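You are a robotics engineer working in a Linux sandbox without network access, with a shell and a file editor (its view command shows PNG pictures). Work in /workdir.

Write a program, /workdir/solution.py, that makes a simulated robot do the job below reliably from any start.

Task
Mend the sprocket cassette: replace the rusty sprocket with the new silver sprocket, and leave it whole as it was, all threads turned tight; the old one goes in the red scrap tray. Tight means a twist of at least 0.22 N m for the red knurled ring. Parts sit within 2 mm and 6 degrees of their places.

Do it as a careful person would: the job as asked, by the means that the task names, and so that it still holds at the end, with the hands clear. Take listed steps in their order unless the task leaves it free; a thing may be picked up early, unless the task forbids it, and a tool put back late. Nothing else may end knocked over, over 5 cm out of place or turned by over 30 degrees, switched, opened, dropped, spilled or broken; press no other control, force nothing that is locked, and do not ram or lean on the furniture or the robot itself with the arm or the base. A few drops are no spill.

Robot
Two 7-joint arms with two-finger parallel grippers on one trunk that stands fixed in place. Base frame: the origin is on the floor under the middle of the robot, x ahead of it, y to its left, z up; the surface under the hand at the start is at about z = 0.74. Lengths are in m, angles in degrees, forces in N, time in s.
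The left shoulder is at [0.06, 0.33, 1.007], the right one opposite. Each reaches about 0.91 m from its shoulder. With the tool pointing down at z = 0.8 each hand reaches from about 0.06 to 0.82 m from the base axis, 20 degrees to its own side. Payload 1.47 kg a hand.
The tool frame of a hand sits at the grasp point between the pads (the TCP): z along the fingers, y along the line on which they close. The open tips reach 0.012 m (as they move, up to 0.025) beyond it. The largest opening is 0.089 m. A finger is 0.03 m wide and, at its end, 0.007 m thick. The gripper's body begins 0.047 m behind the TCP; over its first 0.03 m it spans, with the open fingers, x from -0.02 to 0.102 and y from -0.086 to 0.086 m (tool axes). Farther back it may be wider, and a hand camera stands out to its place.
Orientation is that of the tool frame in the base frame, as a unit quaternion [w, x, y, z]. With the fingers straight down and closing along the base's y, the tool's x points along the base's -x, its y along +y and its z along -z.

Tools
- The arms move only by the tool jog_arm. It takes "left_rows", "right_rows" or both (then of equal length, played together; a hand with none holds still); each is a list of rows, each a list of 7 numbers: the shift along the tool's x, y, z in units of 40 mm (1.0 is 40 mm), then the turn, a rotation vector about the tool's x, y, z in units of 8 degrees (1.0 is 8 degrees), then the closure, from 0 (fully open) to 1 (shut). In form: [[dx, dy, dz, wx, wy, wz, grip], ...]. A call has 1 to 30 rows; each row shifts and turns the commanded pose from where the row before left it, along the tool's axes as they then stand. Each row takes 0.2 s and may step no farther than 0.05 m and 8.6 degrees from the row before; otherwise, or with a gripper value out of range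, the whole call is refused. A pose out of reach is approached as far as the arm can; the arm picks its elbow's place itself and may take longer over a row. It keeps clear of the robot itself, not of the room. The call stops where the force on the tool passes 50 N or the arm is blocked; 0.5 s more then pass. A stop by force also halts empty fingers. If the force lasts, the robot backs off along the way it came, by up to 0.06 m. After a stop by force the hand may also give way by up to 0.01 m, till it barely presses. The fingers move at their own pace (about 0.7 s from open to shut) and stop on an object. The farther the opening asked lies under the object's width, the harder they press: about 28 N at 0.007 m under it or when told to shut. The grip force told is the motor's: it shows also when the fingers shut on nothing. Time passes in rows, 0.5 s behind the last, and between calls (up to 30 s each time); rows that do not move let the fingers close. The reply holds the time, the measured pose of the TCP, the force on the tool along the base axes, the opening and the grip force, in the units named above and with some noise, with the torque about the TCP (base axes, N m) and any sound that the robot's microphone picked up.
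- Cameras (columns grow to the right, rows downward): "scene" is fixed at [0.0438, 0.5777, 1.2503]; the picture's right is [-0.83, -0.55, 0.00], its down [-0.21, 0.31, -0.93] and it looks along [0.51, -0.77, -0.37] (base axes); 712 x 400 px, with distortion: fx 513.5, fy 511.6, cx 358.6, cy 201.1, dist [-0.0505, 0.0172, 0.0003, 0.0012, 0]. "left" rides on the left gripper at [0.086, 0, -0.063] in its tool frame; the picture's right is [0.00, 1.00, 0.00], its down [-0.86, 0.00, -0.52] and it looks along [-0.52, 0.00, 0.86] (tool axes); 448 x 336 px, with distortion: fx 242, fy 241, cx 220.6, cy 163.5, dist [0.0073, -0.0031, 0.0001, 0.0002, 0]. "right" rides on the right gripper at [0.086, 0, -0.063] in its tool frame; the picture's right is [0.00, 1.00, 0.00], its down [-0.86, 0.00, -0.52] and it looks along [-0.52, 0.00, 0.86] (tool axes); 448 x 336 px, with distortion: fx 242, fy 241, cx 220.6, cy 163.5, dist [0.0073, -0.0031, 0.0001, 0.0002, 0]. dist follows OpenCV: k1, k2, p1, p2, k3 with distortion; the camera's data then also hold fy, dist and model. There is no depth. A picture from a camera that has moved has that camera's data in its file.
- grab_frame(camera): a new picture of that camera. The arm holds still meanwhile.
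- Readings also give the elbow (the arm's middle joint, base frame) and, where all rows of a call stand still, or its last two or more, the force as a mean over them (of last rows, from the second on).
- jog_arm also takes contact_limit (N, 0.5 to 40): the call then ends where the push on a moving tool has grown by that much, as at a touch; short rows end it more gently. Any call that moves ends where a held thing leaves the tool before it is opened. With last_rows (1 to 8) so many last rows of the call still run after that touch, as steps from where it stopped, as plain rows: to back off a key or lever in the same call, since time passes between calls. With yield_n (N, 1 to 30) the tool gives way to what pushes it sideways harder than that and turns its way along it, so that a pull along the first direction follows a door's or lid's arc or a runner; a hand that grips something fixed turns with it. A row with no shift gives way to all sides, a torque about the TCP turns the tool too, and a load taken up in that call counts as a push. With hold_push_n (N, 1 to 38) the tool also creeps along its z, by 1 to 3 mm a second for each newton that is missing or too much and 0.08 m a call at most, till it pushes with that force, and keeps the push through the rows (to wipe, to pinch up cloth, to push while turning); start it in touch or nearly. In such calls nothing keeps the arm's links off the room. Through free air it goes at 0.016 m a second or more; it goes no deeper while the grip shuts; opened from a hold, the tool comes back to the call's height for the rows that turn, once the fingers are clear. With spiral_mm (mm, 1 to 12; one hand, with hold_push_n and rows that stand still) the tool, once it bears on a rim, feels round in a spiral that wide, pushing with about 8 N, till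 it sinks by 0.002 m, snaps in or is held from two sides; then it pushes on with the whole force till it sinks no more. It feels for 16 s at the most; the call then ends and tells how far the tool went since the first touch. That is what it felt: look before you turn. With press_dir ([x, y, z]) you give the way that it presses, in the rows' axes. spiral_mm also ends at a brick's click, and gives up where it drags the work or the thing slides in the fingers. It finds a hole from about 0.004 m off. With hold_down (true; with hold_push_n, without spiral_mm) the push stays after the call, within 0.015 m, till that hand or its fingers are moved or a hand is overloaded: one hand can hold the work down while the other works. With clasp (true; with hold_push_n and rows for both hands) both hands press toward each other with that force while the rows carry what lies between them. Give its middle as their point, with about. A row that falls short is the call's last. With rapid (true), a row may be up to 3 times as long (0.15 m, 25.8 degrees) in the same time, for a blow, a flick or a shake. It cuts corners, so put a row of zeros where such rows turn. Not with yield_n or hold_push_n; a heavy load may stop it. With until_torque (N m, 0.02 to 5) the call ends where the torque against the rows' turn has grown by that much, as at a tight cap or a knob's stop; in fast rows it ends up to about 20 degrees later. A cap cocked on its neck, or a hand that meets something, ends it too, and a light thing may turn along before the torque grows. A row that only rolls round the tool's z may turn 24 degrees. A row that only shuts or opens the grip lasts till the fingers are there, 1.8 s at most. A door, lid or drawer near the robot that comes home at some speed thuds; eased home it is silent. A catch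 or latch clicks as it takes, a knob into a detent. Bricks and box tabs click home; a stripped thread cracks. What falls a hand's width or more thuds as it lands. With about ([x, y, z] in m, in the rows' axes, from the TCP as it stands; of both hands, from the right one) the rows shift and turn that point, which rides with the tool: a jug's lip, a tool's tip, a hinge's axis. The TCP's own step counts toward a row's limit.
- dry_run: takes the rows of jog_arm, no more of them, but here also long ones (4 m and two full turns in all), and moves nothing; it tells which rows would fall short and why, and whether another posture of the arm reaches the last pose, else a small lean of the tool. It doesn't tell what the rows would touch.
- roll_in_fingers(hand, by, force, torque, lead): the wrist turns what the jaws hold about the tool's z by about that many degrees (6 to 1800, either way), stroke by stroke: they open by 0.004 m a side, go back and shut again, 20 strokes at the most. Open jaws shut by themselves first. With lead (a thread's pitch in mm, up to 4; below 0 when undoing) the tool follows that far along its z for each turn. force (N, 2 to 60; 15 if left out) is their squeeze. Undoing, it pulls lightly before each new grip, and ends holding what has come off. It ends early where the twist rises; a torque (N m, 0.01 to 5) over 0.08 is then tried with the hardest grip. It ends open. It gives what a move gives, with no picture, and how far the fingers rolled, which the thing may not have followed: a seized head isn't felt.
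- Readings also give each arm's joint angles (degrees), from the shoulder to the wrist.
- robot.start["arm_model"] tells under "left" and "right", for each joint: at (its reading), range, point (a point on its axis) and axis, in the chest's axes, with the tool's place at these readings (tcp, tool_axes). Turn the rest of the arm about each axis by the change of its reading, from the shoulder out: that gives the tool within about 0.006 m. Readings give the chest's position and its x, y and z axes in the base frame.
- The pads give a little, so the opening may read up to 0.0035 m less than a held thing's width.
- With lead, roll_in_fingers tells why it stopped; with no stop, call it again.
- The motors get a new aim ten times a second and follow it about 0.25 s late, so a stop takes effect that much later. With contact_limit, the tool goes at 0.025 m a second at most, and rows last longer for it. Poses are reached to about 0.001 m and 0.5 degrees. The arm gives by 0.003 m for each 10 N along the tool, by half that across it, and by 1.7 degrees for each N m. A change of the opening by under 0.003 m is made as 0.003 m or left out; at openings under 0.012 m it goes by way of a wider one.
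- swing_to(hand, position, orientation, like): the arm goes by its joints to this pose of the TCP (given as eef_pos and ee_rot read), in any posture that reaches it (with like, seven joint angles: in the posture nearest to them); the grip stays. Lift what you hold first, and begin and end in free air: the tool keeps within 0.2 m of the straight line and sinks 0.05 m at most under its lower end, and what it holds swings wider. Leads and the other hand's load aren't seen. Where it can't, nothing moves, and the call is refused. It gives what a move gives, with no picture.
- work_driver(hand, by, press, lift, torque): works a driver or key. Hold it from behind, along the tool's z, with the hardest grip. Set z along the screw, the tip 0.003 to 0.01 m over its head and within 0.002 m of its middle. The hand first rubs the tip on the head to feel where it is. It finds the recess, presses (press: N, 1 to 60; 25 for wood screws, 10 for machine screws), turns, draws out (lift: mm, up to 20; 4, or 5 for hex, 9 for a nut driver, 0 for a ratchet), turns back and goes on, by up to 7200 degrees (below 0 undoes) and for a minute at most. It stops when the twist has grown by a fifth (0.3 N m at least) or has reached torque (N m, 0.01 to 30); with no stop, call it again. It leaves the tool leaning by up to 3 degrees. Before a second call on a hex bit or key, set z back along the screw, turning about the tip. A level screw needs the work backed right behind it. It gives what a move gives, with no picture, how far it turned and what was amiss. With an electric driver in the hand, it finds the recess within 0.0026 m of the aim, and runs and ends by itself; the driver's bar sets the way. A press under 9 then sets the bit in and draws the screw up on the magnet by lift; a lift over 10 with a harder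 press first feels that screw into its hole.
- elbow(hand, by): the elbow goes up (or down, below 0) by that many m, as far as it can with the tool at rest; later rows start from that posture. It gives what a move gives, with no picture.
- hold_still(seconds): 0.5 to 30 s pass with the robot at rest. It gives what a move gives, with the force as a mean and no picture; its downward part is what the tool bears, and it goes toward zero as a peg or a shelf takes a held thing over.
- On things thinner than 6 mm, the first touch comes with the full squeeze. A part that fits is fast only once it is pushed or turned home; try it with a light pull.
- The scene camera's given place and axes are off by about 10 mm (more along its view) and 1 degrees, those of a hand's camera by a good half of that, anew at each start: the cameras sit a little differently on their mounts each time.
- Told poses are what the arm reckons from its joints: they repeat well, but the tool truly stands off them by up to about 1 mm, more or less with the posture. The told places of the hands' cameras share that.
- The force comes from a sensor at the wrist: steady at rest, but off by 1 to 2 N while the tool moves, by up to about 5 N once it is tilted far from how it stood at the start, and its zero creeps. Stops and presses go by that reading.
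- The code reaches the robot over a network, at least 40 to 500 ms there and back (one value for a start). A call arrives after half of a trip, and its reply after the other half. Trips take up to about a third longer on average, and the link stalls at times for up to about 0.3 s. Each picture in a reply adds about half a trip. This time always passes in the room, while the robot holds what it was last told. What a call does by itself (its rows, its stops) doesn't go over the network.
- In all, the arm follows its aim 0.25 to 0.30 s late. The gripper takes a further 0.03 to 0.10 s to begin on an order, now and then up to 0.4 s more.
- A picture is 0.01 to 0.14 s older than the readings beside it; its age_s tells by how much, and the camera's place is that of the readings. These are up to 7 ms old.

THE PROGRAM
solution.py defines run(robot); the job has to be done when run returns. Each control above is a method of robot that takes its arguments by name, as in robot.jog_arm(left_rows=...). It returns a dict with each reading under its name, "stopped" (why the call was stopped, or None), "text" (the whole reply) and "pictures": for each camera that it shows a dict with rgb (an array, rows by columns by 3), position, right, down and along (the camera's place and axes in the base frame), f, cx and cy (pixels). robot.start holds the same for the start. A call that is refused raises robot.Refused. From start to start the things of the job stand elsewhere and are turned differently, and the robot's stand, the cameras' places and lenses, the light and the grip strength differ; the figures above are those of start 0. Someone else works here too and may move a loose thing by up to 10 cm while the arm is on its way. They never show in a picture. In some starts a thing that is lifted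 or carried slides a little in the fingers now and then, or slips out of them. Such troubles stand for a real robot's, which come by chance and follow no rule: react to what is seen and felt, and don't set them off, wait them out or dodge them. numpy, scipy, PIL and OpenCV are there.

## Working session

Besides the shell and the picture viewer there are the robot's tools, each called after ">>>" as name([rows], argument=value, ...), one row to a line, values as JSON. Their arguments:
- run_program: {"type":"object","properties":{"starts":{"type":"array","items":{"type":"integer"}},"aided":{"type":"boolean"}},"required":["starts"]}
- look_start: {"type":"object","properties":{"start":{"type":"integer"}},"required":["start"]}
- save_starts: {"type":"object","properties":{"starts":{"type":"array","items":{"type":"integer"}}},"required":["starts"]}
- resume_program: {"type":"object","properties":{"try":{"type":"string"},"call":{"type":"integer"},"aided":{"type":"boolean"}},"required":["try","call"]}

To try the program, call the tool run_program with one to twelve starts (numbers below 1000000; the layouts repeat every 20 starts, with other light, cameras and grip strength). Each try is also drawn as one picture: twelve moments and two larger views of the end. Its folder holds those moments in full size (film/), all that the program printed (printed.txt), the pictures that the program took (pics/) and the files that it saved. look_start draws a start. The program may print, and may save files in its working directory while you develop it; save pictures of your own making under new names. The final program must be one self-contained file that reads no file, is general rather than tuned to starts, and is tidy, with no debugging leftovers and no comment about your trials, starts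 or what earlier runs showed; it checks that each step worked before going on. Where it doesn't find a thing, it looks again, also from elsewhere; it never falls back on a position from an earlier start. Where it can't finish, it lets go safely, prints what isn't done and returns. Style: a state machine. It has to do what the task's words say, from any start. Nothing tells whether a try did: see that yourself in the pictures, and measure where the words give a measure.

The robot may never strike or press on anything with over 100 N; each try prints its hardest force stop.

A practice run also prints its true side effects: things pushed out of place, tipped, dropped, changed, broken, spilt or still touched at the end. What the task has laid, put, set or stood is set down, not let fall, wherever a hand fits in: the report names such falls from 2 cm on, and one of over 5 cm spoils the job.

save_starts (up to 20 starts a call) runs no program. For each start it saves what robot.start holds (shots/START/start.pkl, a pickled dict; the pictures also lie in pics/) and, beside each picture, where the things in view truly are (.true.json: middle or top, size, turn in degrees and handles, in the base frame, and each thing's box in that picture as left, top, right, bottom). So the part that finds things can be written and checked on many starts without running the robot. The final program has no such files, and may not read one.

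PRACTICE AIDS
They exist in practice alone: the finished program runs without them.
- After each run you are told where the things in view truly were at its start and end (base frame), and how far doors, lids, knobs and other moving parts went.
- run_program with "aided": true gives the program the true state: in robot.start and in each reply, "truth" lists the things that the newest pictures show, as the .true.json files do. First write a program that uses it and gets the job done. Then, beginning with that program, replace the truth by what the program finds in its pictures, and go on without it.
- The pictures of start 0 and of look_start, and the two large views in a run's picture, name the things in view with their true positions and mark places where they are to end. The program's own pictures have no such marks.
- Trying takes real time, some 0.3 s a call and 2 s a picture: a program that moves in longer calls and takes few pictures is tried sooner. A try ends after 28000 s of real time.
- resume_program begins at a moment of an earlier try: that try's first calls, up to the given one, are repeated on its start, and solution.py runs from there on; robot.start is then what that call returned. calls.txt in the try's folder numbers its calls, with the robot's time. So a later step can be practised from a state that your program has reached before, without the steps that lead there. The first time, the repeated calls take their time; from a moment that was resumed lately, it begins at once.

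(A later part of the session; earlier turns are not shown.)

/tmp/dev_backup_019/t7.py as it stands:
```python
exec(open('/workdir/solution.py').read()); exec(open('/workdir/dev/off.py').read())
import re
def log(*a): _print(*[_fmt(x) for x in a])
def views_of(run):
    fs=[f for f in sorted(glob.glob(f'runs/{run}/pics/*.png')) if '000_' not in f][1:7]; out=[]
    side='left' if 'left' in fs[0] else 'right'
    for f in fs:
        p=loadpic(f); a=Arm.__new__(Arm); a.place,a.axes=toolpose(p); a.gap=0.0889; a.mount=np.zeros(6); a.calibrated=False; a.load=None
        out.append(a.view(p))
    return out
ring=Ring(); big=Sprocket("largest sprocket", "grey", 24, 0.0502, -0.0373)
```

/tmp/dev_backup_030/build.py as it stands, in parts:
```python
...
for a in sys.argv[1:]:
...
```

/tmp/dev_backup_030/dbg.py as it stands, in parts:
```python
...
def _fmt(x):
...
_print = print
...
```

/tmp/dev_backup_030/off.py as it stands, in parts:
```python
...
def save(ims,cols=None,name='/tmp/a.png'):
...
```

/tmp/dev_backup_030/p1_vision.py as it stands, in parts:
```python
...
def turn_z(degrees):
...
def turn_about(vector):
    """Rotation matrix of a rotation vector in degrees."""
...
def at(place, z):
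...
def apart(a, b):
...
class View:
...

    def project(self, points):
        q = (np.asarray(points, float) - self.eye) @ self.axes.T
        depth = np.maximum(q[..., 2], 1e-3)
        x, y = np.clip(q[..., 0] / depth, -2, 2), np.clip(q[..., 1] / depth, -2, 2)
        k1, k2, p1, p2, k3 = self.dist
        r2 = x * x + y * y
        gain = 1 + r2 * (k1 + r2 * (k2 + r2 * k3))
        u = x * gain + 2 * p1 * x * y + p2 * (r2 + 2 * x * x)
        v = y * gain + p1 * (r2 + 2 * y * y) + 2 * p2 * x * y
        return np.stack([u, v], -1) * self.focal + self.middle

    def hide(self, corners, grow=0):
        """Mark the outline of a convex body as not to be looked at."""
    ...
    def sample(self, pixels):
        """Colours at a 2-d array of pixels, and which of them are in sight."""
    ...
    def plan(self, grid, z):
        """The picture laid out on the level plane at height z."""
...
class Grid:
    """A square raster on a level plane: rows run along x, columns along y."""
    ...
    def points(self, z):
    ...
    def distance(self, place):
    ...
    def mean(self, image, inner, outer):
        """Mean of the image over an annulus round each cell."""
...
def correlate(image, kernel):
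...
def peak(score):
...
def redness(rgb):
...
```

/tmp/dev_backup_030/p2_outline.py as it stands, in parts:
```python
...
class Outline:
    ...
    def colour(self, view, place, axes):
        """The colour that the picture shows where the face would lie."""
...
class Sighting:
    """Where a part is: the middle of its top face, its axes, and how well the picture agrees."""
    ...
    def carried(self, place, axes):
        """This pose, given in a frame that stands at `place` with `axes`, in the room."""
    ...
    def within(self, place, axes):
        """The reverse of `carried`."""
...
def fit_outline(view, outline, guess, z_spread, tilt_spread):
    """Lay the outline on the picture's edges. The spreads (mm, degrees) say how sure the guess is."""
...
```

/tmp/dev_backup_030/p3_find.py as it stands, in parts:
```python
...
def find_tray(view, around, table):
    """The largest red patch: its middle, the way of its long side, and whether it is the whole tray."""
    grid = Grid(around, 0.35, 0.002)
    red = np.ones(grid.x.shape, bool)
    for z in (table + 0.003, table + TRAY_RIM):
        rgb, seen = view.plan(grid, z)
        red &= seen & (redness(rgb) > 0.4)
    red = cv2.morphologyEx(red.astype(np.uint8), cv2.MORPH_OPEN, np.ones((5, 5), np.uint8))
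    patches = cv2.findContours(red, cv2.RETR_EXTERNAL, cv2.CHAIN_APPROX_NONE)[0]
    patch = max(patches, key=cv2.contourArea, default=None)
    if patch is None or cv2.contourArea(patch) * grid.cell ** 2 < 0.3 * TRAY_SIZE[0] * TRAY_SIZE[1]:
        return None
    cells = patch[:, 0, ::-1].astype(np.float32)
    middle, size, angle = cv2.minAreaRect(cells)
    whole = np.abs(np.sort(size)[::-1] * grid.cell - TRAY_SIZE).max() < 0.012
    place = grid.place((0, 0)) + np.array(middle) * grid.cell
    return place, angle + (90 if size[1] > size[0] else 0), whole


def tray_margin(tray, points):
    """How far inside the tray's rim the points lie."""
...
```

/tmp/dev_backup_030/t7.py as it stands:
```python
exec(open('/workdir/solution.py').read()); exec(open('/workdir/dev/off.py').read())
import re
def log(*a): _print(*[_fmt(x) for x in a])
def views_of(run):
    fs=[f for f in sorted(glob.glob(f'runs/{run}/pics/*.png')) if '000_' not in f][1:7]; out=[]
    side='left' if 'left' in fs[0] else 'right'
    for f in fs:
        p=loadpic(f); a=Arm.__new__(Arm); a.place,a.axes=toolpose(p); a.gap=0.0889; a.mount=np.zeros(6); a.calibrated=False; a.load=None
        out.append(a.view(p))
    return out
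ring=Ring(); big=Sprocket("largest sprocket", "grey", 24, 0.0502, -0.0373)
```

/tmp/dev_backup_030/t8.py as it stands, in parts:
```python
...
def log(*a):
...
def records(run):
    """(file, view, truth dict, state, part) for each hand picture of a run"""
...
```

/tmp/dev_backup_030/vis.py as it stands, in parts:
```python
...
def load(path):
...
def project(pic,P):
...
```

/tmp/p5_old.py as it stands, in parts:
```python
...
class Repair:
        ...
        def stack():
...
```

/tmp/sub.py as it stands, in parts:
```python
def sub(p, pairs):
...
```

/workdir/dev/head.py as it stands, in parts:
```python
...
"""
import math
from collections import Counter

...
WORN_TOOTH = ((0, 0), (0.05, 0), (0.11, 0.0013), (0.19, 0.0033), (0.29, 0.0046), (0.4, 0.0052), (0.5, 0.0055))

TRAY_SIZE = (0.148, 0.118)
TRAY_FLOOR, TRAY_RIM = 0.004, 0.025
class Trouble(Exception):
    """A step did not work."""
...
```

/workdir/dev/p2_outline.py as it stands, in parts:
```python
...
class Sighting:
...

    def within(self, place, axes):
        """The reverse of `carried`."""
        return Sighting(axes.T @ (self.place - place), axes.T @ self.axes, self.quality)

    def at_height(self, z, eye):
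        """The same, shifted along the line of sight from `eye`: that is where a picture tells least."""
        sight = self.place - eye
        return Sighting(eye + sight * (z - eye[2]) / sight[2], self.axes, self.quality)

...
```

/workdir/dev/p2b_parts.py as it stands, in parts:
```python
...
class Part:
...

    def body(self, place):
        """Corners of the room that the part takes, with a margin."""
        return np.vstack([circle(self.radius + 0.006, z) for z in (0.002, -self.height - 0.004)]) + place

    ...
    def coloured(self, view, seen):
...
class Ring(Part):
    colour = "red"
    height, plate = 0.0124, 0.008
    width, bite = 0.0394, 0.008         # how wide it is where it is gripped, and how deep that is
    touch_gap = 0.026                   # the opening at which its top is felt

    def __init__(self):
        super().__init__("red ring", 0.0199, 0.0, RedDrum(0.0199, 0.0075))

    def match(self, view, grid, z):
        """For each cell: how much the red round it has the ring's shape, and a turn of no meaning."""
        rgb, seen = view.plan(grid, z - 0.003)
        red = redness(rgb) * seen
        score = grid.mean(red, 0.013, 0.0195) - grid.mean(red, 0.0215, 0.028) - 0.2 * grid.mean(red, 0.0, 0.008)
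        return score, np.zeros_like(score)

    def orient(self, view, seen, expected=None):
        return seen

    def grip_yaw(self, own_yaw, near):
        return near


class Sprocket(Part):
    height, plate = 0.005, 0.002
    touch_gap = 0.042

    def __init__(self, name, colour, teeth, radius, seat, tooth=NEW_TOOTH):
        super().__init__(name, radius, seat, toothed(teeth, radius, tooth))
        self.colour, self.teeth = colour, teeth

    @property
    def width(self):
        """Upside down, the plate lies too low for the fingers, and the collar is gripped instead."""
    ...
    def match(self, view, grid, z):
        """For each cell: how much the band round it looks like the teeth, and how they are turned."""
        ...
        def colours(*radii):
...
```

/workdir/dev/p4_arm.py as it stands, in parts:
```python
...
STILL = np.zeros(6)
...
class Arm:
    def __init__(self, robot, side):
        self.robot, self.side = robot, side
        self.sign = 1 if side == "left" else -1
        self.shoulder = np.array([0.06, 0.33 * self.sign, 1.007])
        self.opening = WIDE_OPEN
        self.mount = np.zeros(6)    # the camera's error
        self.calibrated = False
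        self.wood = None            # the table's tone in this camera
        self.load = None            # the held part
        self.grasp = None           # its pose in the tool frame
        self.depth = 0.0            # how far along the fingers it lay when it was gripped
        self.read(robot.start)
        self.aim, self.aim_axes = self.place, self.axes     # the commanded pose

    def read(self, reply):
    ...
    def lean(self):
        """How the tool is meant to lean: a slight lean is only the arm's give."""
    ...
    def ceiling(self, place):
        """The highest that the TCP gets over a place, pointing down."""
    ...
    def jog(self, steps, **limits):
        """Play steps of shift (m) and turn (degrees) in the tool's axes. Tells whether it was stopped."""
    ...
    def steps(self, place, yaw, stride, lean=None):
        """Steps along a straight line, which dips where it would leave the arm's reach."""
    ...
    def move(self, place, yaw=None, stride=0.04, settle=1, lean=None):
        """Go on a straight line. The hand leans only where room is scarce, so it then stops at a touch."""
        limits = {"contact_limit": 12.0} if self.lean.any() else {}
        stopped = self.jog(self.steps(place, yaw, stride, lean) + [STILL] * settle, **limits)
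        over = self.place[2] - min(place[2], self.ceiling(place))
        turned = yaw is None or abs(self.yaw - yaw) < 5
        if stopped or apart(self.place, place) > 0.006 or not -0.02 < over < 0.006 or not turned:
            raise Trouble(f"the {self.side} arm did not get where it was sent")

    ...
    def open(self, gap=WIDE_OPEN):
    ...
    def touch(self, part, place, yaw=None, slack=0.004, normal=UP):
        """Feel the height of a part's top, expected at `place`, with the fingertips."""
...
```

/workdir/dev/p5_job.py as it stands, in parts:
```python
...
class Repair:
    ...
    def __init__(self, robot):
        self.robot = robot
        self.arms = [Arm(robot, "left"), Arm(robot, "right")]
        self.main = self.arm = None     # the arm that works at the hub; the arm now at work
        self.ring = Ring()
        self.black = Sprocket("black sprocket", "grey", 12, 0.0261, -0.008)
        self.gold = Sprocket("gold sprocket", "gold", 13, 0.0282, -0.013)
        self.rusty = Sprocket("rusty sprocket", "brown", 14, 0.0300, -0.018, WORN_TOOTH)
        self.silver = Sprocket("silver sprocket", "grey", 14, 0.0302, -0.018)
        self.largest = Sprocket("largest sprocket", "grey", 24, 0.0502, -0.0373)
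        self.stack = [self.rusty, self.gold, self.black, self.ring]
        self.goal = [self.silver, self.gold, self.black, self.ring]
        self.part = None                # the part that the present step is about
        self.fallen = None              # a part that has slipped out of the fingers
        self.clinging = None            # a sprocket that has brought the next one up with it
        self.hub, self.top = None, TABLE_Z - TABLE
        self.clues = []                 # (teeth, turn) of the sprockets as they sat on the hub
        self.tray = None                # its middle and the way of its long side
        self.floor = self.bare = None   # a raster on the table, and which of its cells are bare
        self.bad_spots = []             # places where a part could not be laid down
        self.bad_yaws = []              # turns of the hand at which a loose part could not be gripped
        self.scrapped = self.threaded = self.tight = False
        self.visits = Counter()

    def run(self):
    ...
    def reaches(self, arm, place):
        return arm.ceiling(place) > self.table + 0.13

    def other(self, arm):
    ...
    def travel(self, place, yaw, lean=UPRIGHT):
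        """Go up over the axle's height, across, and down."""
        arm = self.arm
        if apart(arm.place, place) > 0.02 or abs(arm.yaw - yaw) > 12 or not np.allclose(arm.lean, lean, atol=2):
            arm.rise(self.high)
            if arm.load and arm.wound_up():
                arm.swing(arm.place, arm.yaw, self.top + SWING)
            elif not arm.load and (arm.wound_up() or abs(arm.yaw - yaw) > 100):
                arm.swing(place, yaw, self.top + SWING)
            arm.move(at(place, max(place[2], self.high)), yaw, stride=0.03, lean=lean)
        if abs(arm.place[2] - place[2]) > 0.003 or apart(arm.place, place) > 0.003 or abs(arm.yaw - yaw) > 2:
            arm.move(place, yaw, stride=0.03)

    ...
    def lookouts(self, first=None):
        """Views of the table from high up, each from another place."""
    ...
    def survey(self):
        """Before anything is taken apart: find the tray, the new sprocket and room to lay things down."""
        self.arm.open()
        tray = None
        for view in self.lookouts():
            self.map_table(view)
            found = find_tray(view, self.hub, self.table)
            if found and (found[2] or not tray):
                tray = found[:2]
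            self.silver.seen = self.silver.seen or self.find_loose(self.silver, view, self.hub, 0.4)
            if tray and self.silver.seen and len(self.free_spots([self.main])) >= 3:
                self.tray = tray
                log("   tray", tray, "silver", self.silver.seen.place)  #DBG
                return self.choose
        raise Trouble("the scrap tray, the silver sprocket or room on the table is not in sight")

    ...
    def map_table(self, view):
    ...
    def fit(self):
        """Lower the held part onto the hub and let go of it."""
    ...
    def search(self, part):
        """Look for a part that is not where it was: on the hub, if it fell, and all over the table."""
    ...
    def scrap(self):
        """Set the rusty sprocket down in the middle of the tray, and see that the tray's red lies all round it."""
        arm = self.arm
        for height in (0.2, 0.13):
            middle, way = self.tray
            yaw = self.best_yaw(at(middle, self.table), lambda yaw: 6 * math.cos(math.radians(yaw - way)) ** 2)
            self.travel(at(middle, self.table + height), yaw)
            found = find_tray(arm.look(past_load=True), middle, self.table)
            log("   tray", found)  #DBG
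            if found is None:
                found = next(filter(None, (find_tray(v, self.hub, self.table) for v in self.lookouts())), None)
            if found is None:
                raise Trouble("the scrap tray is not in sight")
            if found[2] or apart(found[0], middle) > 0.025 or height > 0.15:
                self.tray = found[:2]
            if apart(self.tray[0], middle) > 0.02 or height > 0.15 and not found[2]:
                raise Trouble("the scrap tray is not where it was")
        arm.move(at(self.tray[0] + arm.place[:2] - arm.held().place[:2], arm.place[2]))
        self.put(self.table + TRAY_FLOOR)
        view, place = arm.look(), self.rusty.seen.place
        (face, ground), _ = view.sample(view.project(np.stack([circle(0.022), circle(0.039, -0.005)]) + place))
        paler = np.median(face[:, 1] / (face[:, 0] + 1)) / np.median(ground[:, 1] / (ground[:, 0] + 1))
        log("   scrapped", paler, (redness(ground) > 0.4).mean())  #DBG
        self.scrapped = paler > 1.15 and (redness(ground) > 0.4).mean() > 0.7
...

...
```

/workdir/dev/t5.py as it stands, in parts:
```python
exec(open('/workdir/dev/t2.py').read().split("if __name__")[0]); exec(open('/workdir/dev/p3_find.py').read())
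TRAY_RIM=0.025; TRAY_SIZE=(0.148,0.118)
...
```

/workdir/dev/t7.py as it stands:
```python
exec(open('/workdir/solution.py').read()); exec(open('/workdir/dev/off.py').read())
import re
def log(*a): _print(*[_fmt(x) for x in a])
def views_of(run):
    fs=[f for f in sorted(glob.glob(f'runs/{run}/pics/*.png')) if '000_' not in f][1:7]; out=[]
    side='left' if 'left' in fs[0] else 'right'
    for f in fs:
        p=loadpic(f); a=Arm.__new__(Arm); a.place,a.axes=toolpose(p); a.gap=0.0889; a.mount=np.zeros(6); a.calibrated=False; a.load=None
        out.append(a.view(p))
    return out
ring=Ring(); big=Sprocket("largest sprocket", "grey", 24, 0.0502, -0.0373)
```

View /tmp/a.png

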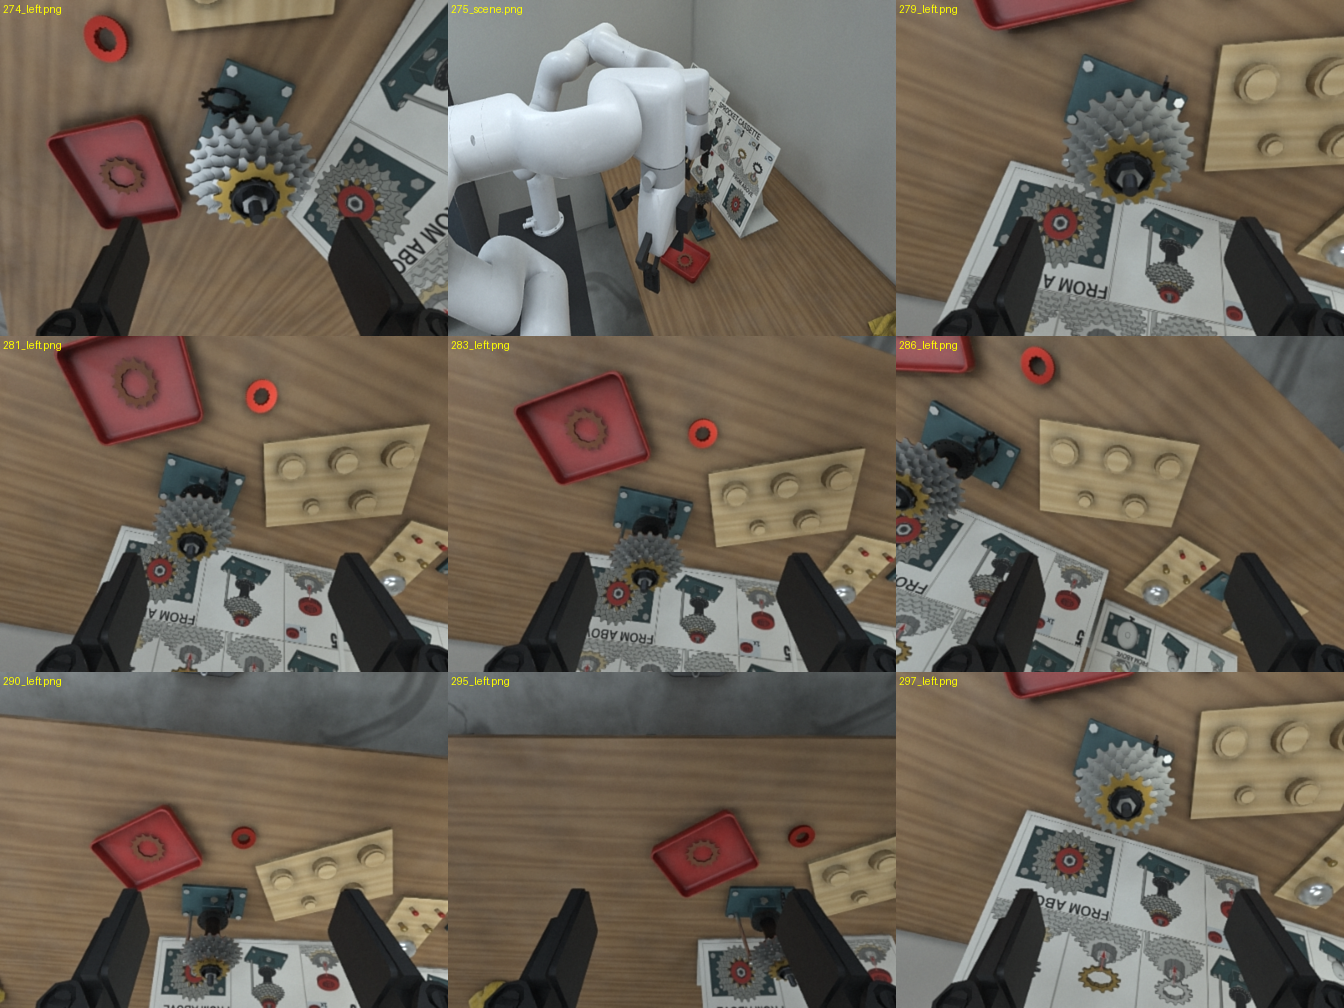

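```bash
cd /workdir; rm -rf /tmp/dev_backup_041; cp -r dev /tmp/dev_backup_041; python3 - <<'E'
exec(open('/tmp/sub.py').read())
sub('p3_find.py',[('''    """The largest red patch: its middle, the way of its long side, and whether it is the whole tray."""
    grid = Grid(around, 0.35, 0.002)
    red = np.ones(grid.x.shape, bool)
    for z in (table + 0.003, table + TRAY_RIM):
        rgb, seen = view.plan(grid, z)
        red &= seen & (redness(rgb) > 0.4)
    red = cv2.morphologyEx(red.astype(np.uint8), cv2.MORPH_OPEN, np.ones((5, 5), np.uint8))
''','''    """Lay the tray's shape on the largest red patch. Gives the share of it in sight, its middle and its way."""
    grid = Grid(around, 0.35, 0.002)
    plans = [view.plan(grid, z) for z in (table + 0.003, table + TRAY_RIM)]
    red = np.all([seen & (redness(rgb) > 0.4) for rgb, seen in plans], axis=0)
    other = np.any([seen & (redness(rgb) <= 0.4) for rgb, seen in plans], axis=0)
    red = cv2.morphologyEx(red.astype(np.uint8), cv2.MORPH_OPEN, np.ones((5, 5), np.uint8))
'''),
('''    cells = patch[:, 0, ::-1].astype(np.float32)
    middle, size, angle = cv2.minAreaRect(cells)
    whole = np.abs(np.sort(size)[::-1] * grid.cell - TRAY_SIZE).max() < 0.012
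    place = grid.place((0, 0)) + np.array(middle) * grid.cell
    return place, angle + (90 if size[1] > size[0] else 0), whole
''','''    middle, _, angle = cv2.minAreaRect(patch[:, 0, ::-1].astype(np.float32))
    off = grid.distance(grid.place((0, 0)) + np.array(middle) * grid.cell)
    fits = []
    for way in (angle, angle + 90):
        shape = tray_margin((np.zeros(2), way), Grid((0, 0), 0.1, grid.cell).points(0.0)) > 0
        share, against = (correlate(image, shape / shape.sum()) for image in (red, other))
        score = share - against - off
        fits.append((score.max(), share[peak(score)], grid.place(peak(score)), way))
    return max(fits, key=lambda fit: fit[0])[1:]
''')])
sub('p5_job.py',[
('''        tray = None
        for view in self.lookouts():
            self.map_table(view)
            found = find_tray(view, self.hub, self.table)
            if found and (found[2] or not tray):
                tray = found[:2]
''','''        tray = None
        for view in self.lookouts():
            self.map_table(view)
            found = find_tray(view, self.hub, self.table)
            if found and (not tray or found[0] > tray[0]):
                tray = found
'''),
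('''                self.tray = tray
''','''                self.tray = tray[1:]
'''),
('''            if found[2] or apart(found[0], middle) > 0.025 or height > 0.15:
                self.tray = found[:2]
            if apart(self.tray[0], middle) > 0.02 or height > 0.15 and not found[2]:
                raise Trouble("the scrap tray is not where it was")
''','''            if found[0] > 0.6 or apart(found[1], middle) > 0.025:
                self.tray = found[1:]
            if apart(self.tray[0], middle) > 0.02:
                raise Trouble("the scrap tray is not where it was")
'''),
('''        return arm.ceiling(place) > self.table + 0.13
''','''        """Whether the arm gets to that place without dipping under the axle's height on the way."""
        return arm.ceiling(place) > self.high - 0.01
'''),
('''        arm = self.arm
        if apart(arm.place, place) > 0.02 or abs(arm.yaw - yaw) > 12''','''        arm = self.arm
        if not self.reaches(arm, place):
            raise Trouble(f"the place is out of the {arm.side} arm's reach")
        if apart(arm.place, place) > 0.02 or abs(arm.yaw - yaw) > 12'''),
])
sub('p4_arm.py',[
('''        """Go on a straight line. The hand leans only where room is scarce, so it then stops at a touch."""
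        limits = {"contact_limit": 12.0} if self.lean.any() else {}
        stopped = self.jog(self.steps(place, yaw, stride, lean) + [STILL] * settle, **limits)
''','''        """Go on a straight line. After a knock, or leaning where room is scarce, go slowly and stop at a touch."""
        limits = {"contact_limit": 12.0} if self.knocked or self.lean.any() else {}
        self.knocked = stopped = self.jog(self.steps(place, yaw, stride, lean) + [STILL] * settle, **limits)
'''),
('''        self.depth = 0.0            # how far along the fingers it lay when it was gripped
''','''        self.depth = 0.0            # how far along the fingers it lay when it was gripped
        self.knocked = False        # whether its last move was stopped
'''),
])
E
python3 dev/build.py; cat > dev/t9.py <<'E'
exec(open('/workdir/dev/t8.py').read())
import sys
for run in sorted(glob.glob('runs/038*'))+sorted(glob.glob('runs/021*')):
    run=run[5:]; out=[]
    hub=np.array([float(x) for x in re.search(r'hub \[([-\d.]+) ([-\d.]+)\]',open(f'runs/{run}/log.txt').read()).groups()])/1000
    sts=sorted(glob.glob(f'runs/{run}/state_*.pkl'),key=lambda f:int(f.split('_')[-1][:-4]))
    held=None
    for f in sts:
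        d=pickle.load(open(f,'rb'))
        if d['state']=='scrap':
            g=[d[s]['grasp'] for s in ('left','right') if d[s]['load']][0]; held=Sighting(*g[1:]); break
    rusty=Sprocket("rusty sprocket", "brown", 14, 0.0300, -0.018, WORN_TOOTH)
    for f,a,v,t,state in records(run):
        if state.startswith('survey') or state.startswith('scrap'):
            if state.startswith('scrap') and a.gap<0.062: v.hide(rusty.body(held.carried(a.place,a.axes).place))
            r=find_tray(v,hub,0.74)
            out.append(f"{state[:2]} z{a.place[2]:.2f} "+('None' if r is None else f"{r[0]:.2f} {r[1][0]*1000:.0f},{r[1][1]*1000:.0f} {r[2]%180:.0f}"))
    _print(run,' | '.join(out[:6]))
E
python3 dev/t9.py
```

```text
1690 lines
038_start121 su z1.02 0.99 572,-88 90 | sc z0.94 0.91 572,-88 92 | sc z0.87 0.67 572,-88 92 | sc z0.82 0.69 572,-90 90
038_start122 su z1.02 0.93 560,-146 81 | sc z0.94 0.96 560,-144 81 | sc z0.87 0.71 560,-144 81 | sc z0.82 0.71 562,-144 81
038_start124 su z1.02 0.99 375,-2 124 | sc z0.94 0.96 375,-2 123 | sc z0.87 0.70 375,-2 123 | sc z0.82 0.71 375,-0 124
038_start126 su z1.02 0.94 538,-231 81
038_start128 su z1.02 0.99 514,-38 122 | sc z0.94 0.95 514,-38 122 | sc z0.87 0.70 512,-38 122 | sc z0.82 0.69 514,-38 122
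038_start130 su z1.02 0.69 665,-211 99 | sc z0.94 0.89 665,-209 99 | sc z0.87 0.67 665,-209 100 | sc z0.82 0.77 665,-209 100
038_start131 su z1.02 0.99 564,-120 94 | sc z0.94 0.93 564,-120 94 | sc z0.87 0.70 564,-118 94 | sc z0.82 0.75 564,-118 95
038_start132 su z1.02 0.71 671,-222 101 | sc z0.94 0.90 671,-222 101 | sc z0.87 0.69 671,-222 101 | sc z0.82 0.79 671,-222 101
038_start134 su z1.02 0.85 490,-172 83 | sc z0.94 0.90 488,-172 83 | sc z0.87 0.66 488,-172 83 | sc z0.82 0.69 488,-172 83
038_start140 su z1.02 0.99 446,-216 117 | sc z0.94 0.81 444,-214 117 | sc z0.94 0.74 444,-216 116 | sc z0.94 0.74 444,-216 116 | sc z0.94 0.76 444,-216 116 | sc z0.94 0.76 444,-216 116
038_start143 su z1.02 0.98 438,-207 101 | sc z0.94 0.92 438,-207 101 | sc z0.87 0.70 438,-207 101 | sc z0.82 0.77 438,-207 102
038_start149 su z1.02 0.99 554,-106 105 | sc z0.94 1.00 554,-106 104 | sc z0.87 0.75 554,-106 105 | sc z0.82 0.73 554,-106 104
021_start100 su z1.02 0.99 444,-218 116
021_start101 su z1.02 0.99 572,-88 91 | sc z0.94 0.96 572,-88 91 | sc z0.87 0.69 572,-88 92 | sc z0.82 0.71 574,-90 90
021_start103 su z1.02 0.99 439,-208 101 | sc z0.94 0.93 437,-208 102 | sc z0.87 0.70 437,-208 102 | sc z0.82 0.77 437,-208 102
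021_start105 su z1.02 0.96 485,-286 59 | sc z0.94 0.94 483,-286 58 | sc z0.87 0.69 483,-286 58 | sc z0.94 0.91 483,-286 58 | sc z0.87 0.68 483,-286 58 | sc z0.82 0.69 485,-284 58
021_start107 su z1.02 0.99 538,-169 74 | sc z0.94 0.91 538,-167 74 | sc z0.87 0.70 538,-167 74 | sc z0.82 0.79 538,-167 74
021_start109 su z1.02 0.99 554,-106 104 | sc z0.94 0.93 552,-106 104 | sc z0.87 0.68 554,-106 104 | sc z0.82 0.69 554,-106 104
021_start113 su z1.02 0.98 562,-239 61 | sc z0.94 0.98 562,-239 61 | sc z0.87 0.73 562,-239 61 | sc z0.82 0.70 562,-241 61
021_start115 su z1.02 0.99 486,-158 114 | sc z0.94 0.94 484,-158 114 | sc z0.87 0.69 484,-158 114 | sc z0.82 0.69 486,-158 114
021_start116 su z1.02 0.98 692,-124 85 | sc z0.94 0.91 692,-120 85 | sc z0.87 0.68 692,-120 86 | sc z0.82 0.74 694,-120 85
021_start117 su z1.02 0.98 486,-144 94 | sc z0.94 0.96 484,-144 94 | sc z0.87 0.70 486,-144 94 | sc z0.82 0.69 486,-144 94
021_start118 su z1.02 0.98 666,-111 107 | sc z0.94 0.90 666,-111 107 | sc z0.87 0.71 666,-111 107 | sc z0.82 0.78 666,-111 107
021_start119 su z1.02 0.85 548,-232 96 | sc z0.94 0.81 546,-230 96 | sc z0.87 0.62 546,-230 96 | sc z0.82 0.77 546,-230 96
```

```bash
cd /workdir; ls runs/038_start130; grep -l 'slipped' runs/*/log.txt | tr '\n' ' '; echo; for r in runs/0[1-3]*; do grep -h ' seen .*yaw' $r/log.txt 2>/dev/null | awk -v r=$r '{ if ($0 ~ /lean/ && $0 !~ /lean \[0. 0.\]/) print r, $0 }' | cut -c1-200; done | head -20; cat dev/off.py
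```

```text
calls.txt
film
film.png
log.txt
pics
printed.txt
solution.py
state_0.pkl
state_111.pkl
state_119.pkl
state_130.pkl
state_138.pkl
state_149.pkl
state_159.pkl
state_173.pkl
state_176.pkl
state_218.pkl
state_238.pkl
state_25.pkl
state_262.pkl
state_284.pkl
state_3.pkl
state_30.pkl
state_307.pkl
state_329.pkl
state_343.pkl
state_365.pkl
state_385.pkl
state_401.pkl
state_423.pkl
state_87.pkl
state_98.pkl
runs/014_start1/log.txt runs/014_start6/log.txt runs/017_start30/log.txt runs/018_start28/log.txt runs/018_start34/log.txt runs/021_start101/log.txt runs/021_start105/log.txt runs/021_start109/log.txt runs/031_start101/log.txt runs/032_start101/log.txt runs/035_start100/log.txt runs/038_start128/log.txt runs/038_start130/log.txt runs/038_start131/log.txt runs/040_start126/log.txt 
runs/033_start21  245.4    seen gold sprocket [628.52 167.75 744.80] -148.10 0. 0.9897 yaw 306.92 271.89 lean [-14.99 -0.496] room 0.0134
runs/038_start126  217.3    seen black sprocket [530.58 -71.21 892.59] 32.60 10.89 0.7736 yaw -8.26 -287.40 lean [10.11 -4.03] room inf
import json,glob,pickle,sys,os
def loadpic(path):
    d=json.load(open(path[:-4]+'.json')); d['rgb']=cv2.imread(path)[:,:,::-1].copy(); return d
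def runpics(d):
    info=json.load(open(d+'/info.json')); h=info['hand']
    return h,info['truth'],[loadpic(f) for f in sorted(glob.glob(d+f'/pics/*_{h}.png'))[1:]]
def save(ims,cols=None,name='/tmp/a.png'):
    ims=[np.clip(i if i.ndim==3 else np.dstack([i]*3),0,255).astype(np.uint8) for i in ims]; cols=cols or len(ims)
    H=max(i.shape[0] for i in ims);W=max(i.shape[1] for i in ims)
    ims=[cv2.copyMakeBorder(i,0,H-i.shape[0],0,W-i.shape[1],0) for i in ims]
    while len(ims)%cols: ims.append(np.zeros_like(ims[0]))
    cv2.imwrite(name,np.vstack([np.hstack(ims[i:i+cols]) for i in range(0,len(ims),cols)])[:,:,::-1])
np.set_printoptions(suppress=True,linewidth=200)
TOOTH=((0,0),(0.115,0),(0.145,0.0007),(0.235,0.0035),(0.315,0.00465),(0.4,0.0052),(0.5,0.0055))
def draw(v,o,s,box=70,k=4,reach=1.5):
    c=v.project(s.place); x0,y0=int(c[0]-box),int(c[1]-box)
    M=np.array([[k,0,-k*x0],[0,k,-k*y0]],float); im=cv2.warpAffine(v.rgb*(0.6+0.4*v.clear[...,None]).astype(np.float32),M,(2*box*k,2*box*k),flags=cv2.INTER_CUBIC).clip(0,255).astype(np.uint8)
    e=Edges(v,o,s.place,s.axes,reach)
    for p in v.project(o.rim@s.axes.T+s.place): cv2.circle(im,(int((p[0]-x0)*k),int((p[1]-y0)*k)),1,(0,255,0),-1)
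    for p,w in zip(e.pixels,e.weight): cv2.circle(im,(int((p[0]-x0)*k),int((p[1]-y0)*k)),1,(255,int(255*(1-w)),int(255*w)),-1)
    return im
def toolpose(p):
    A=np.array([p['right'],p['down'],p['along']]); N=np.array([[0,1,0],[-0.8554,0,-0.5180],[-0.5180,0,0.8554]])
    R=A.T@N; return np.array(p['position'])-R@[0.086,0,-0.063],R
```

```bash
cd /workdir; cat > dev/t10.py <<'E'
exec(open('/workdir/dev/t8.py').read())
import copy,time
def tipped(view,pivot,turn):
    v=copy.copy(view); v.eye=pivot+(view.eye-pivot)@turn; v.axes=view.axes@turn; return v
LEANS=[turn_z(60*k/n)@[12*n,0,0] for n in range(1,6) for k in range(6*n)]
def aslant(self,view,around,within,top=5):
    grid=Grid(around,within+self.radius+0.002,0.001); G=[]
    sight=(view.eye-around)/np.linalg.norm(view.eye-around)
    for lean in LEANS:
        turn=turn_about(lean)
        if sight@turn[:,2]<0.35: continue
        score,yaw=self.match(tipped(view,around,turn),grid,around[2])
        best=peak(score*(grid.distance(around)<within))
        s=Sighting(at(grid.place(best),around[2])-around,turn_z(yaw[best]),score[best]).carried(around,turn); G.append(s)
    G.sort(key=lambda s:-s.quality)
    return [(g,fit_outline(view,self.outline,g,8.0,12.0)) for g in G[:top]]
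silver=Sprocket("silver sprocket", "grey", 14, 0.0302, -0.018)
black=Sprocket("black sprocket", "grey", 12, 0.0261, -0.008)
E
cat > /tmp/t.py <<'E'
exec(open('/workdir/dev/t10.py').read())
R=records('038_start130'); true=np.array([0.598,0.113,0.765]); hub=np.array([.63,-.02])
for f,a,v,t,state in R:
    n=int(f.split('/')[-1][:3])
    if not 210<=n<=266: continue
    px=v.project(true)
    if not(0<px[0]<448 and 0<px[1]<336): continue
    grid=Grid(hub,0.49,0.001); t0=time.time(); sc,_=silver.match(v,grid,0.765); t1=time.time()
    pk=[]
    for _ in range(6):
        b=peak(sc); pk.append(f"{sc[b]:.2f}{'*' if apart(grid.place(b),true)<0.02 else ''}"); sc[grid.distance(grid.place(b))<0.03]=0
    out=aslant(silver,v,true+[0.004,-0.005,0.004],0.02); t2=time.time()
    g,s=max(out,key=lambda o:o[1].quality)
    _print(n,f"z{a.place[2]:.2f}",' '.join(pk),f"| {t1-t0:.1f}s {t2-t1:.1f}s g{g.quality:.2f} q{s.quality:.2f}",(s.place*1000).round(0),s.axes[:,2].round(2),round(s.tilt),silver.coloured(v,s),[f"{o[1].quality:.2f}" for o in out])
E
python3 /tmp/t.py
```

```text
210 z0.83 0.31 0.28 0.26 0.26 0.25 0.24 | 0.7s 1.1s g0.27 q0.28 [590. 117. 776.] [-0.13 -0.41  0.9 ] 26 True ['0.18', '0.25', '0.28', '0.14', '0.17']
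214 z0.95 0.52* 0.40 0.30 0.29 0.28 0.27 | 0.7s 1.2s g0.86 q1.00 [597. 111. 766.] [-0.07 -0.52  0.85] 32 True ['1.00', '0.99', '0.99', '0.99', '0.99']
216 z1.02 0.59 0.37 0.32 0.30 0.28 0.28 | 0.7s 1.2s g0.41 q0.80 [594. 111. 772.] [-0.6   0.46  0.66] 49 True ['0.76', '0.78', '0.77', '0.80', '0.79']
218 z1.02 0.44 0.36 0.29 0.27 0.26 0.26 | 0.7s 1.1s g0.67 q0.95 [597. 111. 765.] [-0.07 -0.52  0.85] 32 True ['0.95', '0.95', '0.89', '0.89', '0.88']
221 z1.02 0.56 0.30 0.29 0.28 0.28 0.26 | 0.7s 1.1s g0.29 q0.77 [593. 111. 771.] [-0.67  0.57  0.47] 62 True ['0.61', '0.60', '0.77', '0.60', '0.60']
225 z1.02 0.33 0.22 0.22 0.21 0.21 0.20 | 0.7s 1.0s g0.33 q0.88 [601. 111. 762.] [-0.08 -0.54  0.83] 33 True ['0.87', '0.87', '0.88', '0.86', '0.76']
229 z1.02 0.32 0.31 0.25 0.25 0.25 0.22 | 0.7s 1.0s g0.18 q0.68 [598. 109. 765.] [-0.06 -0.5   0.86] 30 True ['0.68', '0.65', '0.34', '0.33', '0.68']
233 z1.02 0.69* 0.37 0.34 0.33 0.33 0.31 | 0.7s 1.3s g0.83 q1.00 [597. 111. 766.] [-0.06 -0.52  0.85] 31 True ['1.00', '1.00', '1.00', '1.00', '0.94']
237 z0.84 0.33 0.26 0.25 0.24 0.23 0.23 | 0.7s 1.1s g0.24 q0.75 [598. 111. 766.] [-0.08 -0.51  0.85] 31 True ['0.44', '0.27', '0.75', '0.29', '0.23']
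240 z0.95 0.54* 0.36 0.30 0.28 0.28 0.27 | 0.7s 1.2s g0.84 q1.00 [597. 112. 766.] [-0.07 -0.51  0.86] 31 True ['0.99', '0.99', '1.00', '0.99', '1.00']
242 z1.02 0.59 0.38 0.33 0.32 0.31 0.29 | 0.7s 1.2s g0.50 q0.85 [597. 111. 765.] [-0.1  -0.52  0.85] 32 True ['0.85', '0.85', '0.84', '0.84', '0.84']
244 z1.02 0.43 0.35 0.28 0.27 0.27 0.26 | 0.7s 1.1s g0.69 q0.99 [597. 111. 766.] [-0.07 -0.52  0.85] 32 True ['0.99', '0.99', '0.89', '0.98', '0.88']
246 z1.02 0.55 0.33 0.30 0.30 0.29 0.26 | 0.7s 1.1s g0.28 q0.76 [594. 111. 770.] [-0.67  0.59  0.46] 63 True ['0.63', '0.63', '0.76', '0.63', '0.36']
251 z1.02 0.34 0.22 0.21 0.21 0.21 0.20 | 0.7s 1.0s g0.36 q0.83 [600. 111. 763.] [-0.07 -0.54  0.84] 33 True ['0.83', '0.79', '0.81', '0.80', '0.77']
253 z1.02 0.32 0.31 0.25 0.23 0.23 0.22 | 0.7s 1.0s g0.18 q0.70 [595. 110. 767.] [-0.06 -0.49  0.87] 29 True ['0.70', '0.70', '0.39', '0.46', '0.70']
258 z1.02 0.68* 0.37 0.36 0.32 0.31 0.30 | 0.7s 1.3s g0.86 q1.00 [597. 111. 767.] [-0.06 -0.52  0.85] 31 True ['1.00', '0.99', '0.99', '0.99', '0.99']
261 z0.84 0.31 0.25 0.24 0.23 0.23 0.22 | 0.7s 1.1s g0.25 q0.77 [597. 111. 766.] [-0.08 -0.52  0.85] 32 True ['0.26', '0.29', '0.77', '0.26', '0.14']
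264 z0.95 0.53* 0.36 0.30 0.30 0.29 0.27 | 0.7s 1.2s g0.85 q1.00 [597. 111. 766.] [-0.07 -0.51  0.86] 31 True ['1.00', '1.00', '1.00', '1.00', '1.00']
266 z1.02 0.59 0.38 0.32 0.30 0.30 0.30 | 0.6s 1.2s g0.43 q0.91 [597. 111. 764.] [-0.1  -0.52  0.85] 32 True ['0.91', '0.90', '0.82', '0.91', '0.80']
```

```bash
cd /workdir; cat > /tmp/t.py <<'E'
exec(open('/workdir/dev/t10.py').read())
def tint(rgb): return (rgb+20)/(rgb.sum(-1,keepdims=True)+60)
ims=[]
for run,lo,hi,true,hub,part in (('038_start130',214,233,(0.598,0.113,0.765),(.63,-.02),silver),('038_start128',279,301,(0.605,0.115,0.775),(.63,.08),black)):
    R=records(run); hub=np.array(hub); grid=Grid(hub-[0.1,0],0.35,0.002); tot=0; cnt=0; stack=[]
    for f,a,v,t,state in R:
        n=int(f.split('/')[-1][:3])
        if not lo<=n<=hi: continue
        rgb,seen=v.plan(grid,0.76)
        stack.append(np.where(seen[...,None],rgb,np.nan))
    med=np.nan_to_num(np.nanmedian(stack,axis=0))
    ims.append(cv2.resize(med[::-1,::-1].astype(np.float32),None,fx=2,fy=2))
save(ims)
E
python3 /tmp/t.py 2>&1 | grep -v Warn
```

```text
  med=np.nan_to_num(np.nanmedian(stack,axis=0))
```

View /tmp/a.png

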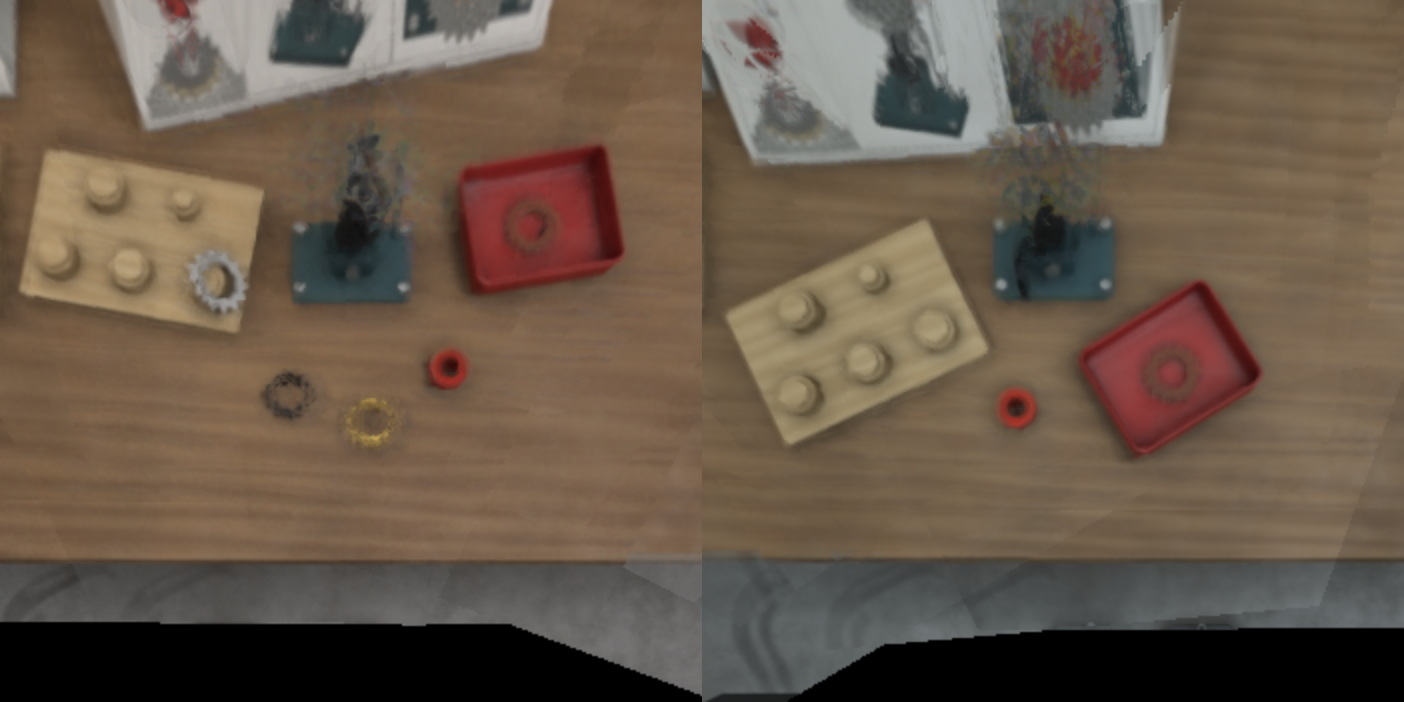

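```bash
cd /workdir; cat > /tmp/t.py <<'E'
exec(open('/workdir/dev/t10.py').read())
def tint(rgb): return (rgb+20)/(rgb.sum(-1,keepdims=True)+60)
P={'ring':Ring(),'black':black,'gold':Sprocket("gold sprocket", "gold", 13, 0.0282, -0.013),'rusty':Sprocket("rusty sprocket", "brown", 14, 0.0300, -0.018, WORN_TOOTH),'silver':silver}
T={k:[] for k in list(P)+['wood']}
for run in sorted(glob.glob('runs/038*'))+sorted(glob.glob('runs/021*')):
    run=run[5:]; R=records(run)
    seen=re.findall(r'seen (\w+) \w+ \[([-\d. ]+)\]',open(f'runs/{run}/log.txt').read())
    for name,pl in seen:
        name={'red':'ring'}.get(name,name); pl=np.array([float(x) for x in pl.split()])/1000
        for f,a,v,t,state in R:
            if state.startswith('fetch') and name in state and apart(a.place,pl)<0.04 and a.gap>0.08:
                T[name].append(tint(P[name].outline.colour(v,pl,np.eye(3)))); break
    for f,a,v,t,state in R:
        if state.startswith('survey'): T['wood'].append(tint(np.median(v.rgb[20:100,150:300].reshape(-1,3),axis=0)))
        if state.startswith('scrap') and a.gap<0.062:
            c=a.place+a.axes@[0,0,0.0145]; T['rusty'].append(tint(P['rusty'].outline.colour(v,c,np.eye(3))))
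for k,v in T.items(): _print(k,len(v),np.median(v,0).round(3),np.std(v,0).round(3))
E
python3 /tmp/t.py 2>&1 | grep -v Warn
```

```text
ring 25 [0.595 0.22  0.186] [0.045 0.028 0.018]
black 23 [0.344 0.332 0.324] [0.008 0.002 0.008]
gold 22 [0.442 0.36  0.198] [0.01  0.003 0.007]
rusty 59 [0.439 0.31  0.249] [0.012 0.004 0.01 ]
silver 22 [0.349 0.336 0.315] [0.009 0.002 0.008]
wood 24 [0.409 0.331 0.259] [0.008 0.002 0.007]
```

```bash
cd /workdir; python3 - <<'E'
exec(open('/tmp/sub.py').read())
sub('head.py',[('import math\nfrom collections','import copy\nimport math\nfrom collections'),
('''TRAY_SIZE = ''','''# The shares of red, green and blue in the parts' colours.
TINTS = {"grey": (0.346, 0.334, 0.32), "gold": (0.442, 0.36, 0.198), "brown": (0.44, 0.31, 0.25),
         "red": (0.59, 0.22, 0.19)}

TRAY_SIZE = ''')])
sub('p1_vision.py',[('''    def project(self, points):
''','''    def within(self, place, axes):
        """The same picture, with its camera given in a frame that stands at `place` with `axes`."""
        view = copy.copy(self)
        view.eye, view.axes = (self.eye - place) @ axes, self.axes @ axes
        return view

    def project(self, points):
''')])
sub('p2b_parts.py',[('''    def body(self, place):
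''','''    def patches(self, views, grid, z):
        """The likeliest places where the pictures, laid over each other, show a patch of the part's tint and size."""
        tinted, count = 0.0, 0.0
        for view in views:
            rgb, seen = view.plan(grid, z)
            off = np.linalg.norm((rgb + 20) / (rgb.sum(-1, keepdims=True) + 60) - TINTS[self.colour], axis=-1)
            tinted, count = tinted + seen * np.exp(-(off / self.tint_spread) ** 2), count + seen
        tinted /= np.maximum(count, 2)
        score = grid.mean(tinted, 0.0, self.radius) - 1.5 * grid.mean(tinted, 1.3 * self.radius, 1.8 * self.radius)
        for _ in range(5):
            place = grid.place(peak(score))
            log("   patch", place, score.max())  #DBG
            score[grid.distance(place) < 0.04] = -np.inf
            yield at(place, z)

    def leaning(self, view, around):
        """The sightings near `around` that one picture allows, with any tilt that shows the part's face."""
        grid, guesses = Grid((0, 0), self.radius + 0.022, 0.001), []
        if not view.sample(view.project(around)[None, None])[1].all():
            return []
        for lean in (turn_z(60 * k / n) @ [12.0 * n, 0, 0] for n in range(1, 8) for k in range(6 * n)):
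            tipped = view.within(around, turn_about(lean))
            if tipped.eye[2] > 0.5 * np.linalg.norm(tipped.eye):
                score, yaw = self.match(tipped, grid, 0.0)
                best = peak(score * (grid.distance((0, 0)) < 0.02))
                guess = Sighting(at(grid.place(best), 0.0), turn_z(yaw[best]), score[best])
                guesses.append(guess.carried(around, turn_about(lean)))
        guesses = sorted((guess for guess in guesses if guess.quality > 0.25), key=lambda guess: -guess.quality)
        fits = [fit_outline(view, self.outline, guess, 8.0, 12.0) for guess in guesses[:4]]
        return [seen for seen in fits if seen.quality > 0.6 and self.coloured(view, seen)]

    def find_leaning(self, views, around):
        """Of the sightings with any tilt, the one that the most pictures bear out; None if no two do."""
        def support(seen):
            fits = (fit_outline(view, self.outline, seen, 2.0, 3.0) for view in views)
            return sum(fit.quality for fit in fits if fit.quality > 0.5 and np.linalg.norm(fit.place - seen.place) < 0.004)

        ranked = [(support(seen), seen) for view in views for seen in self.leaning(view, around)]
        log("   leaning", [(s, seen.quality, seen.tilt) for s, seen in sorted(ranked, key=lambda r: -r[0])[:6]])  #DBG
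        best = max(ranked, key=lambda pair: pair[0] + pair[1].quality, default=(0.0, None))
        return best[1] if best[0] > 1.3 else None

    def body(self, place):
'''),
('''    colour = "red"
''','''    colour, tint_spread = "red", 0.08
'''),
('''    height, plate = 0.005, 0.002
''','''    tint_spread = 0.03
    height, plate = 0.005, 0.002
''')])
E
python3 dev/build.py; cat > /tmp/t.py <<'E'
exec(open('/workdir/dev/t10.py').read())
def log(*a): _print(*[_fmt(x) for x in a])
P={'ring':Ring(),'black':black,'gold':Sprocket("gold sprocket", "gold", 13, 0.0282, -0.013),'rusty':Sprocket("rusty sprocket", "brown", 14, 0.0300, -0.018, WORN_TOOTH),'silver':silver}
for run,lo,hi,hub,parts in (('038_start130',216,233,(.63,-.02),('silver',)),('038_start128',281,301,(.63,.08),('black','gold','silver'))):
    R=records(run); hub=np.array(hub); grid=Grid(hub-[0.1,0],0.35,0.002)
    views=[v for f,a,v,t,state in R if lo<=int(f.split('/')[-1][:3])<=hi]
    for n in parts:
        _print(run,n,len(views)); 
        for pl in P[n].patches(views,grid,0.76):
            t0=time.time(); s=P[n].find_leaning(views,pl); _print('     ->',s and (s.place.round(4),round(s.tilt),round(s.quality,2)),f'{time.time()-t0:.0f}s')
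E
python3 /tmp/t.py 2>&1 | grep -v Warn
```

```text
1744 lines
038_start130 silver 8
   patch [0.6 0.112] 0.4728
   leaning [[5.89 0.6137 31.76] [5.88 0.7797 32.01] [5.88 0.9959 31.29] [5.88 0.9447 31.74] [5.87 0.6076 31.86] [5.87 0.9959 31.51]]
     -> (array([0.597 , 0.111 , 0.7657]), 31, np.float64(1.0)) 8s
   patch [0.854 -0.184] 0.4337
   leaning []
     -> None 5s
   patch [0.29 0.214] 0.4017
   leaning []
     -> None 2s
   patch [0.848 -0.14] 0.3688
   leaning []
     -> None 4s
   patch [0.288 0.1] 0.3321
   leaning []
     -> None 2s
038_start128 black 10
   patch [0.858 0.408] 0.2027
   leaning []
     -> None 5s
   patch [0.752 -0.018] 0.1566
   leaning []
     -> None 6s
   patch [0.732 0.222] 0.1548
   leaning []
     -> None 7s
   patch [0.856 -0.024] 0.1509
   leaning []
     -> None 5s
   patch [0.304 0.408] 0.1448
   leaning []
     -> None 2s
038_start128 gold 10
   patch [0.714 0.136] 0.0065
   leaning []
     -> None 8s
   patch [0.672 0.15] 0.0062
   leaning []
     -> None 10s
   patch [0.752 0.054] 0.0061
   leaning []
     -> None 10s
   patch [0.646 0.108] 0.0053
   leaning []
     -> None 10s
   patch [0.666 0.192] 0.0048
   leaning []
     -> None 8s
038_start128 silver 10
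   patch [0.298 0.4] 0.1939
   leaning []
     -> None 2s
   patch [0.854 0.408] 0.176
   leaning []
     -> None 6s
   patch [0.292 -0.066] 0.1554
   leaning []
     -> None 2s
   patch [0.29 0.042] 0.1537
   leaning []
     -> None 2s
   patch [0.296 -0.162] 0.1481
   leaning []
     -> None 2s
```

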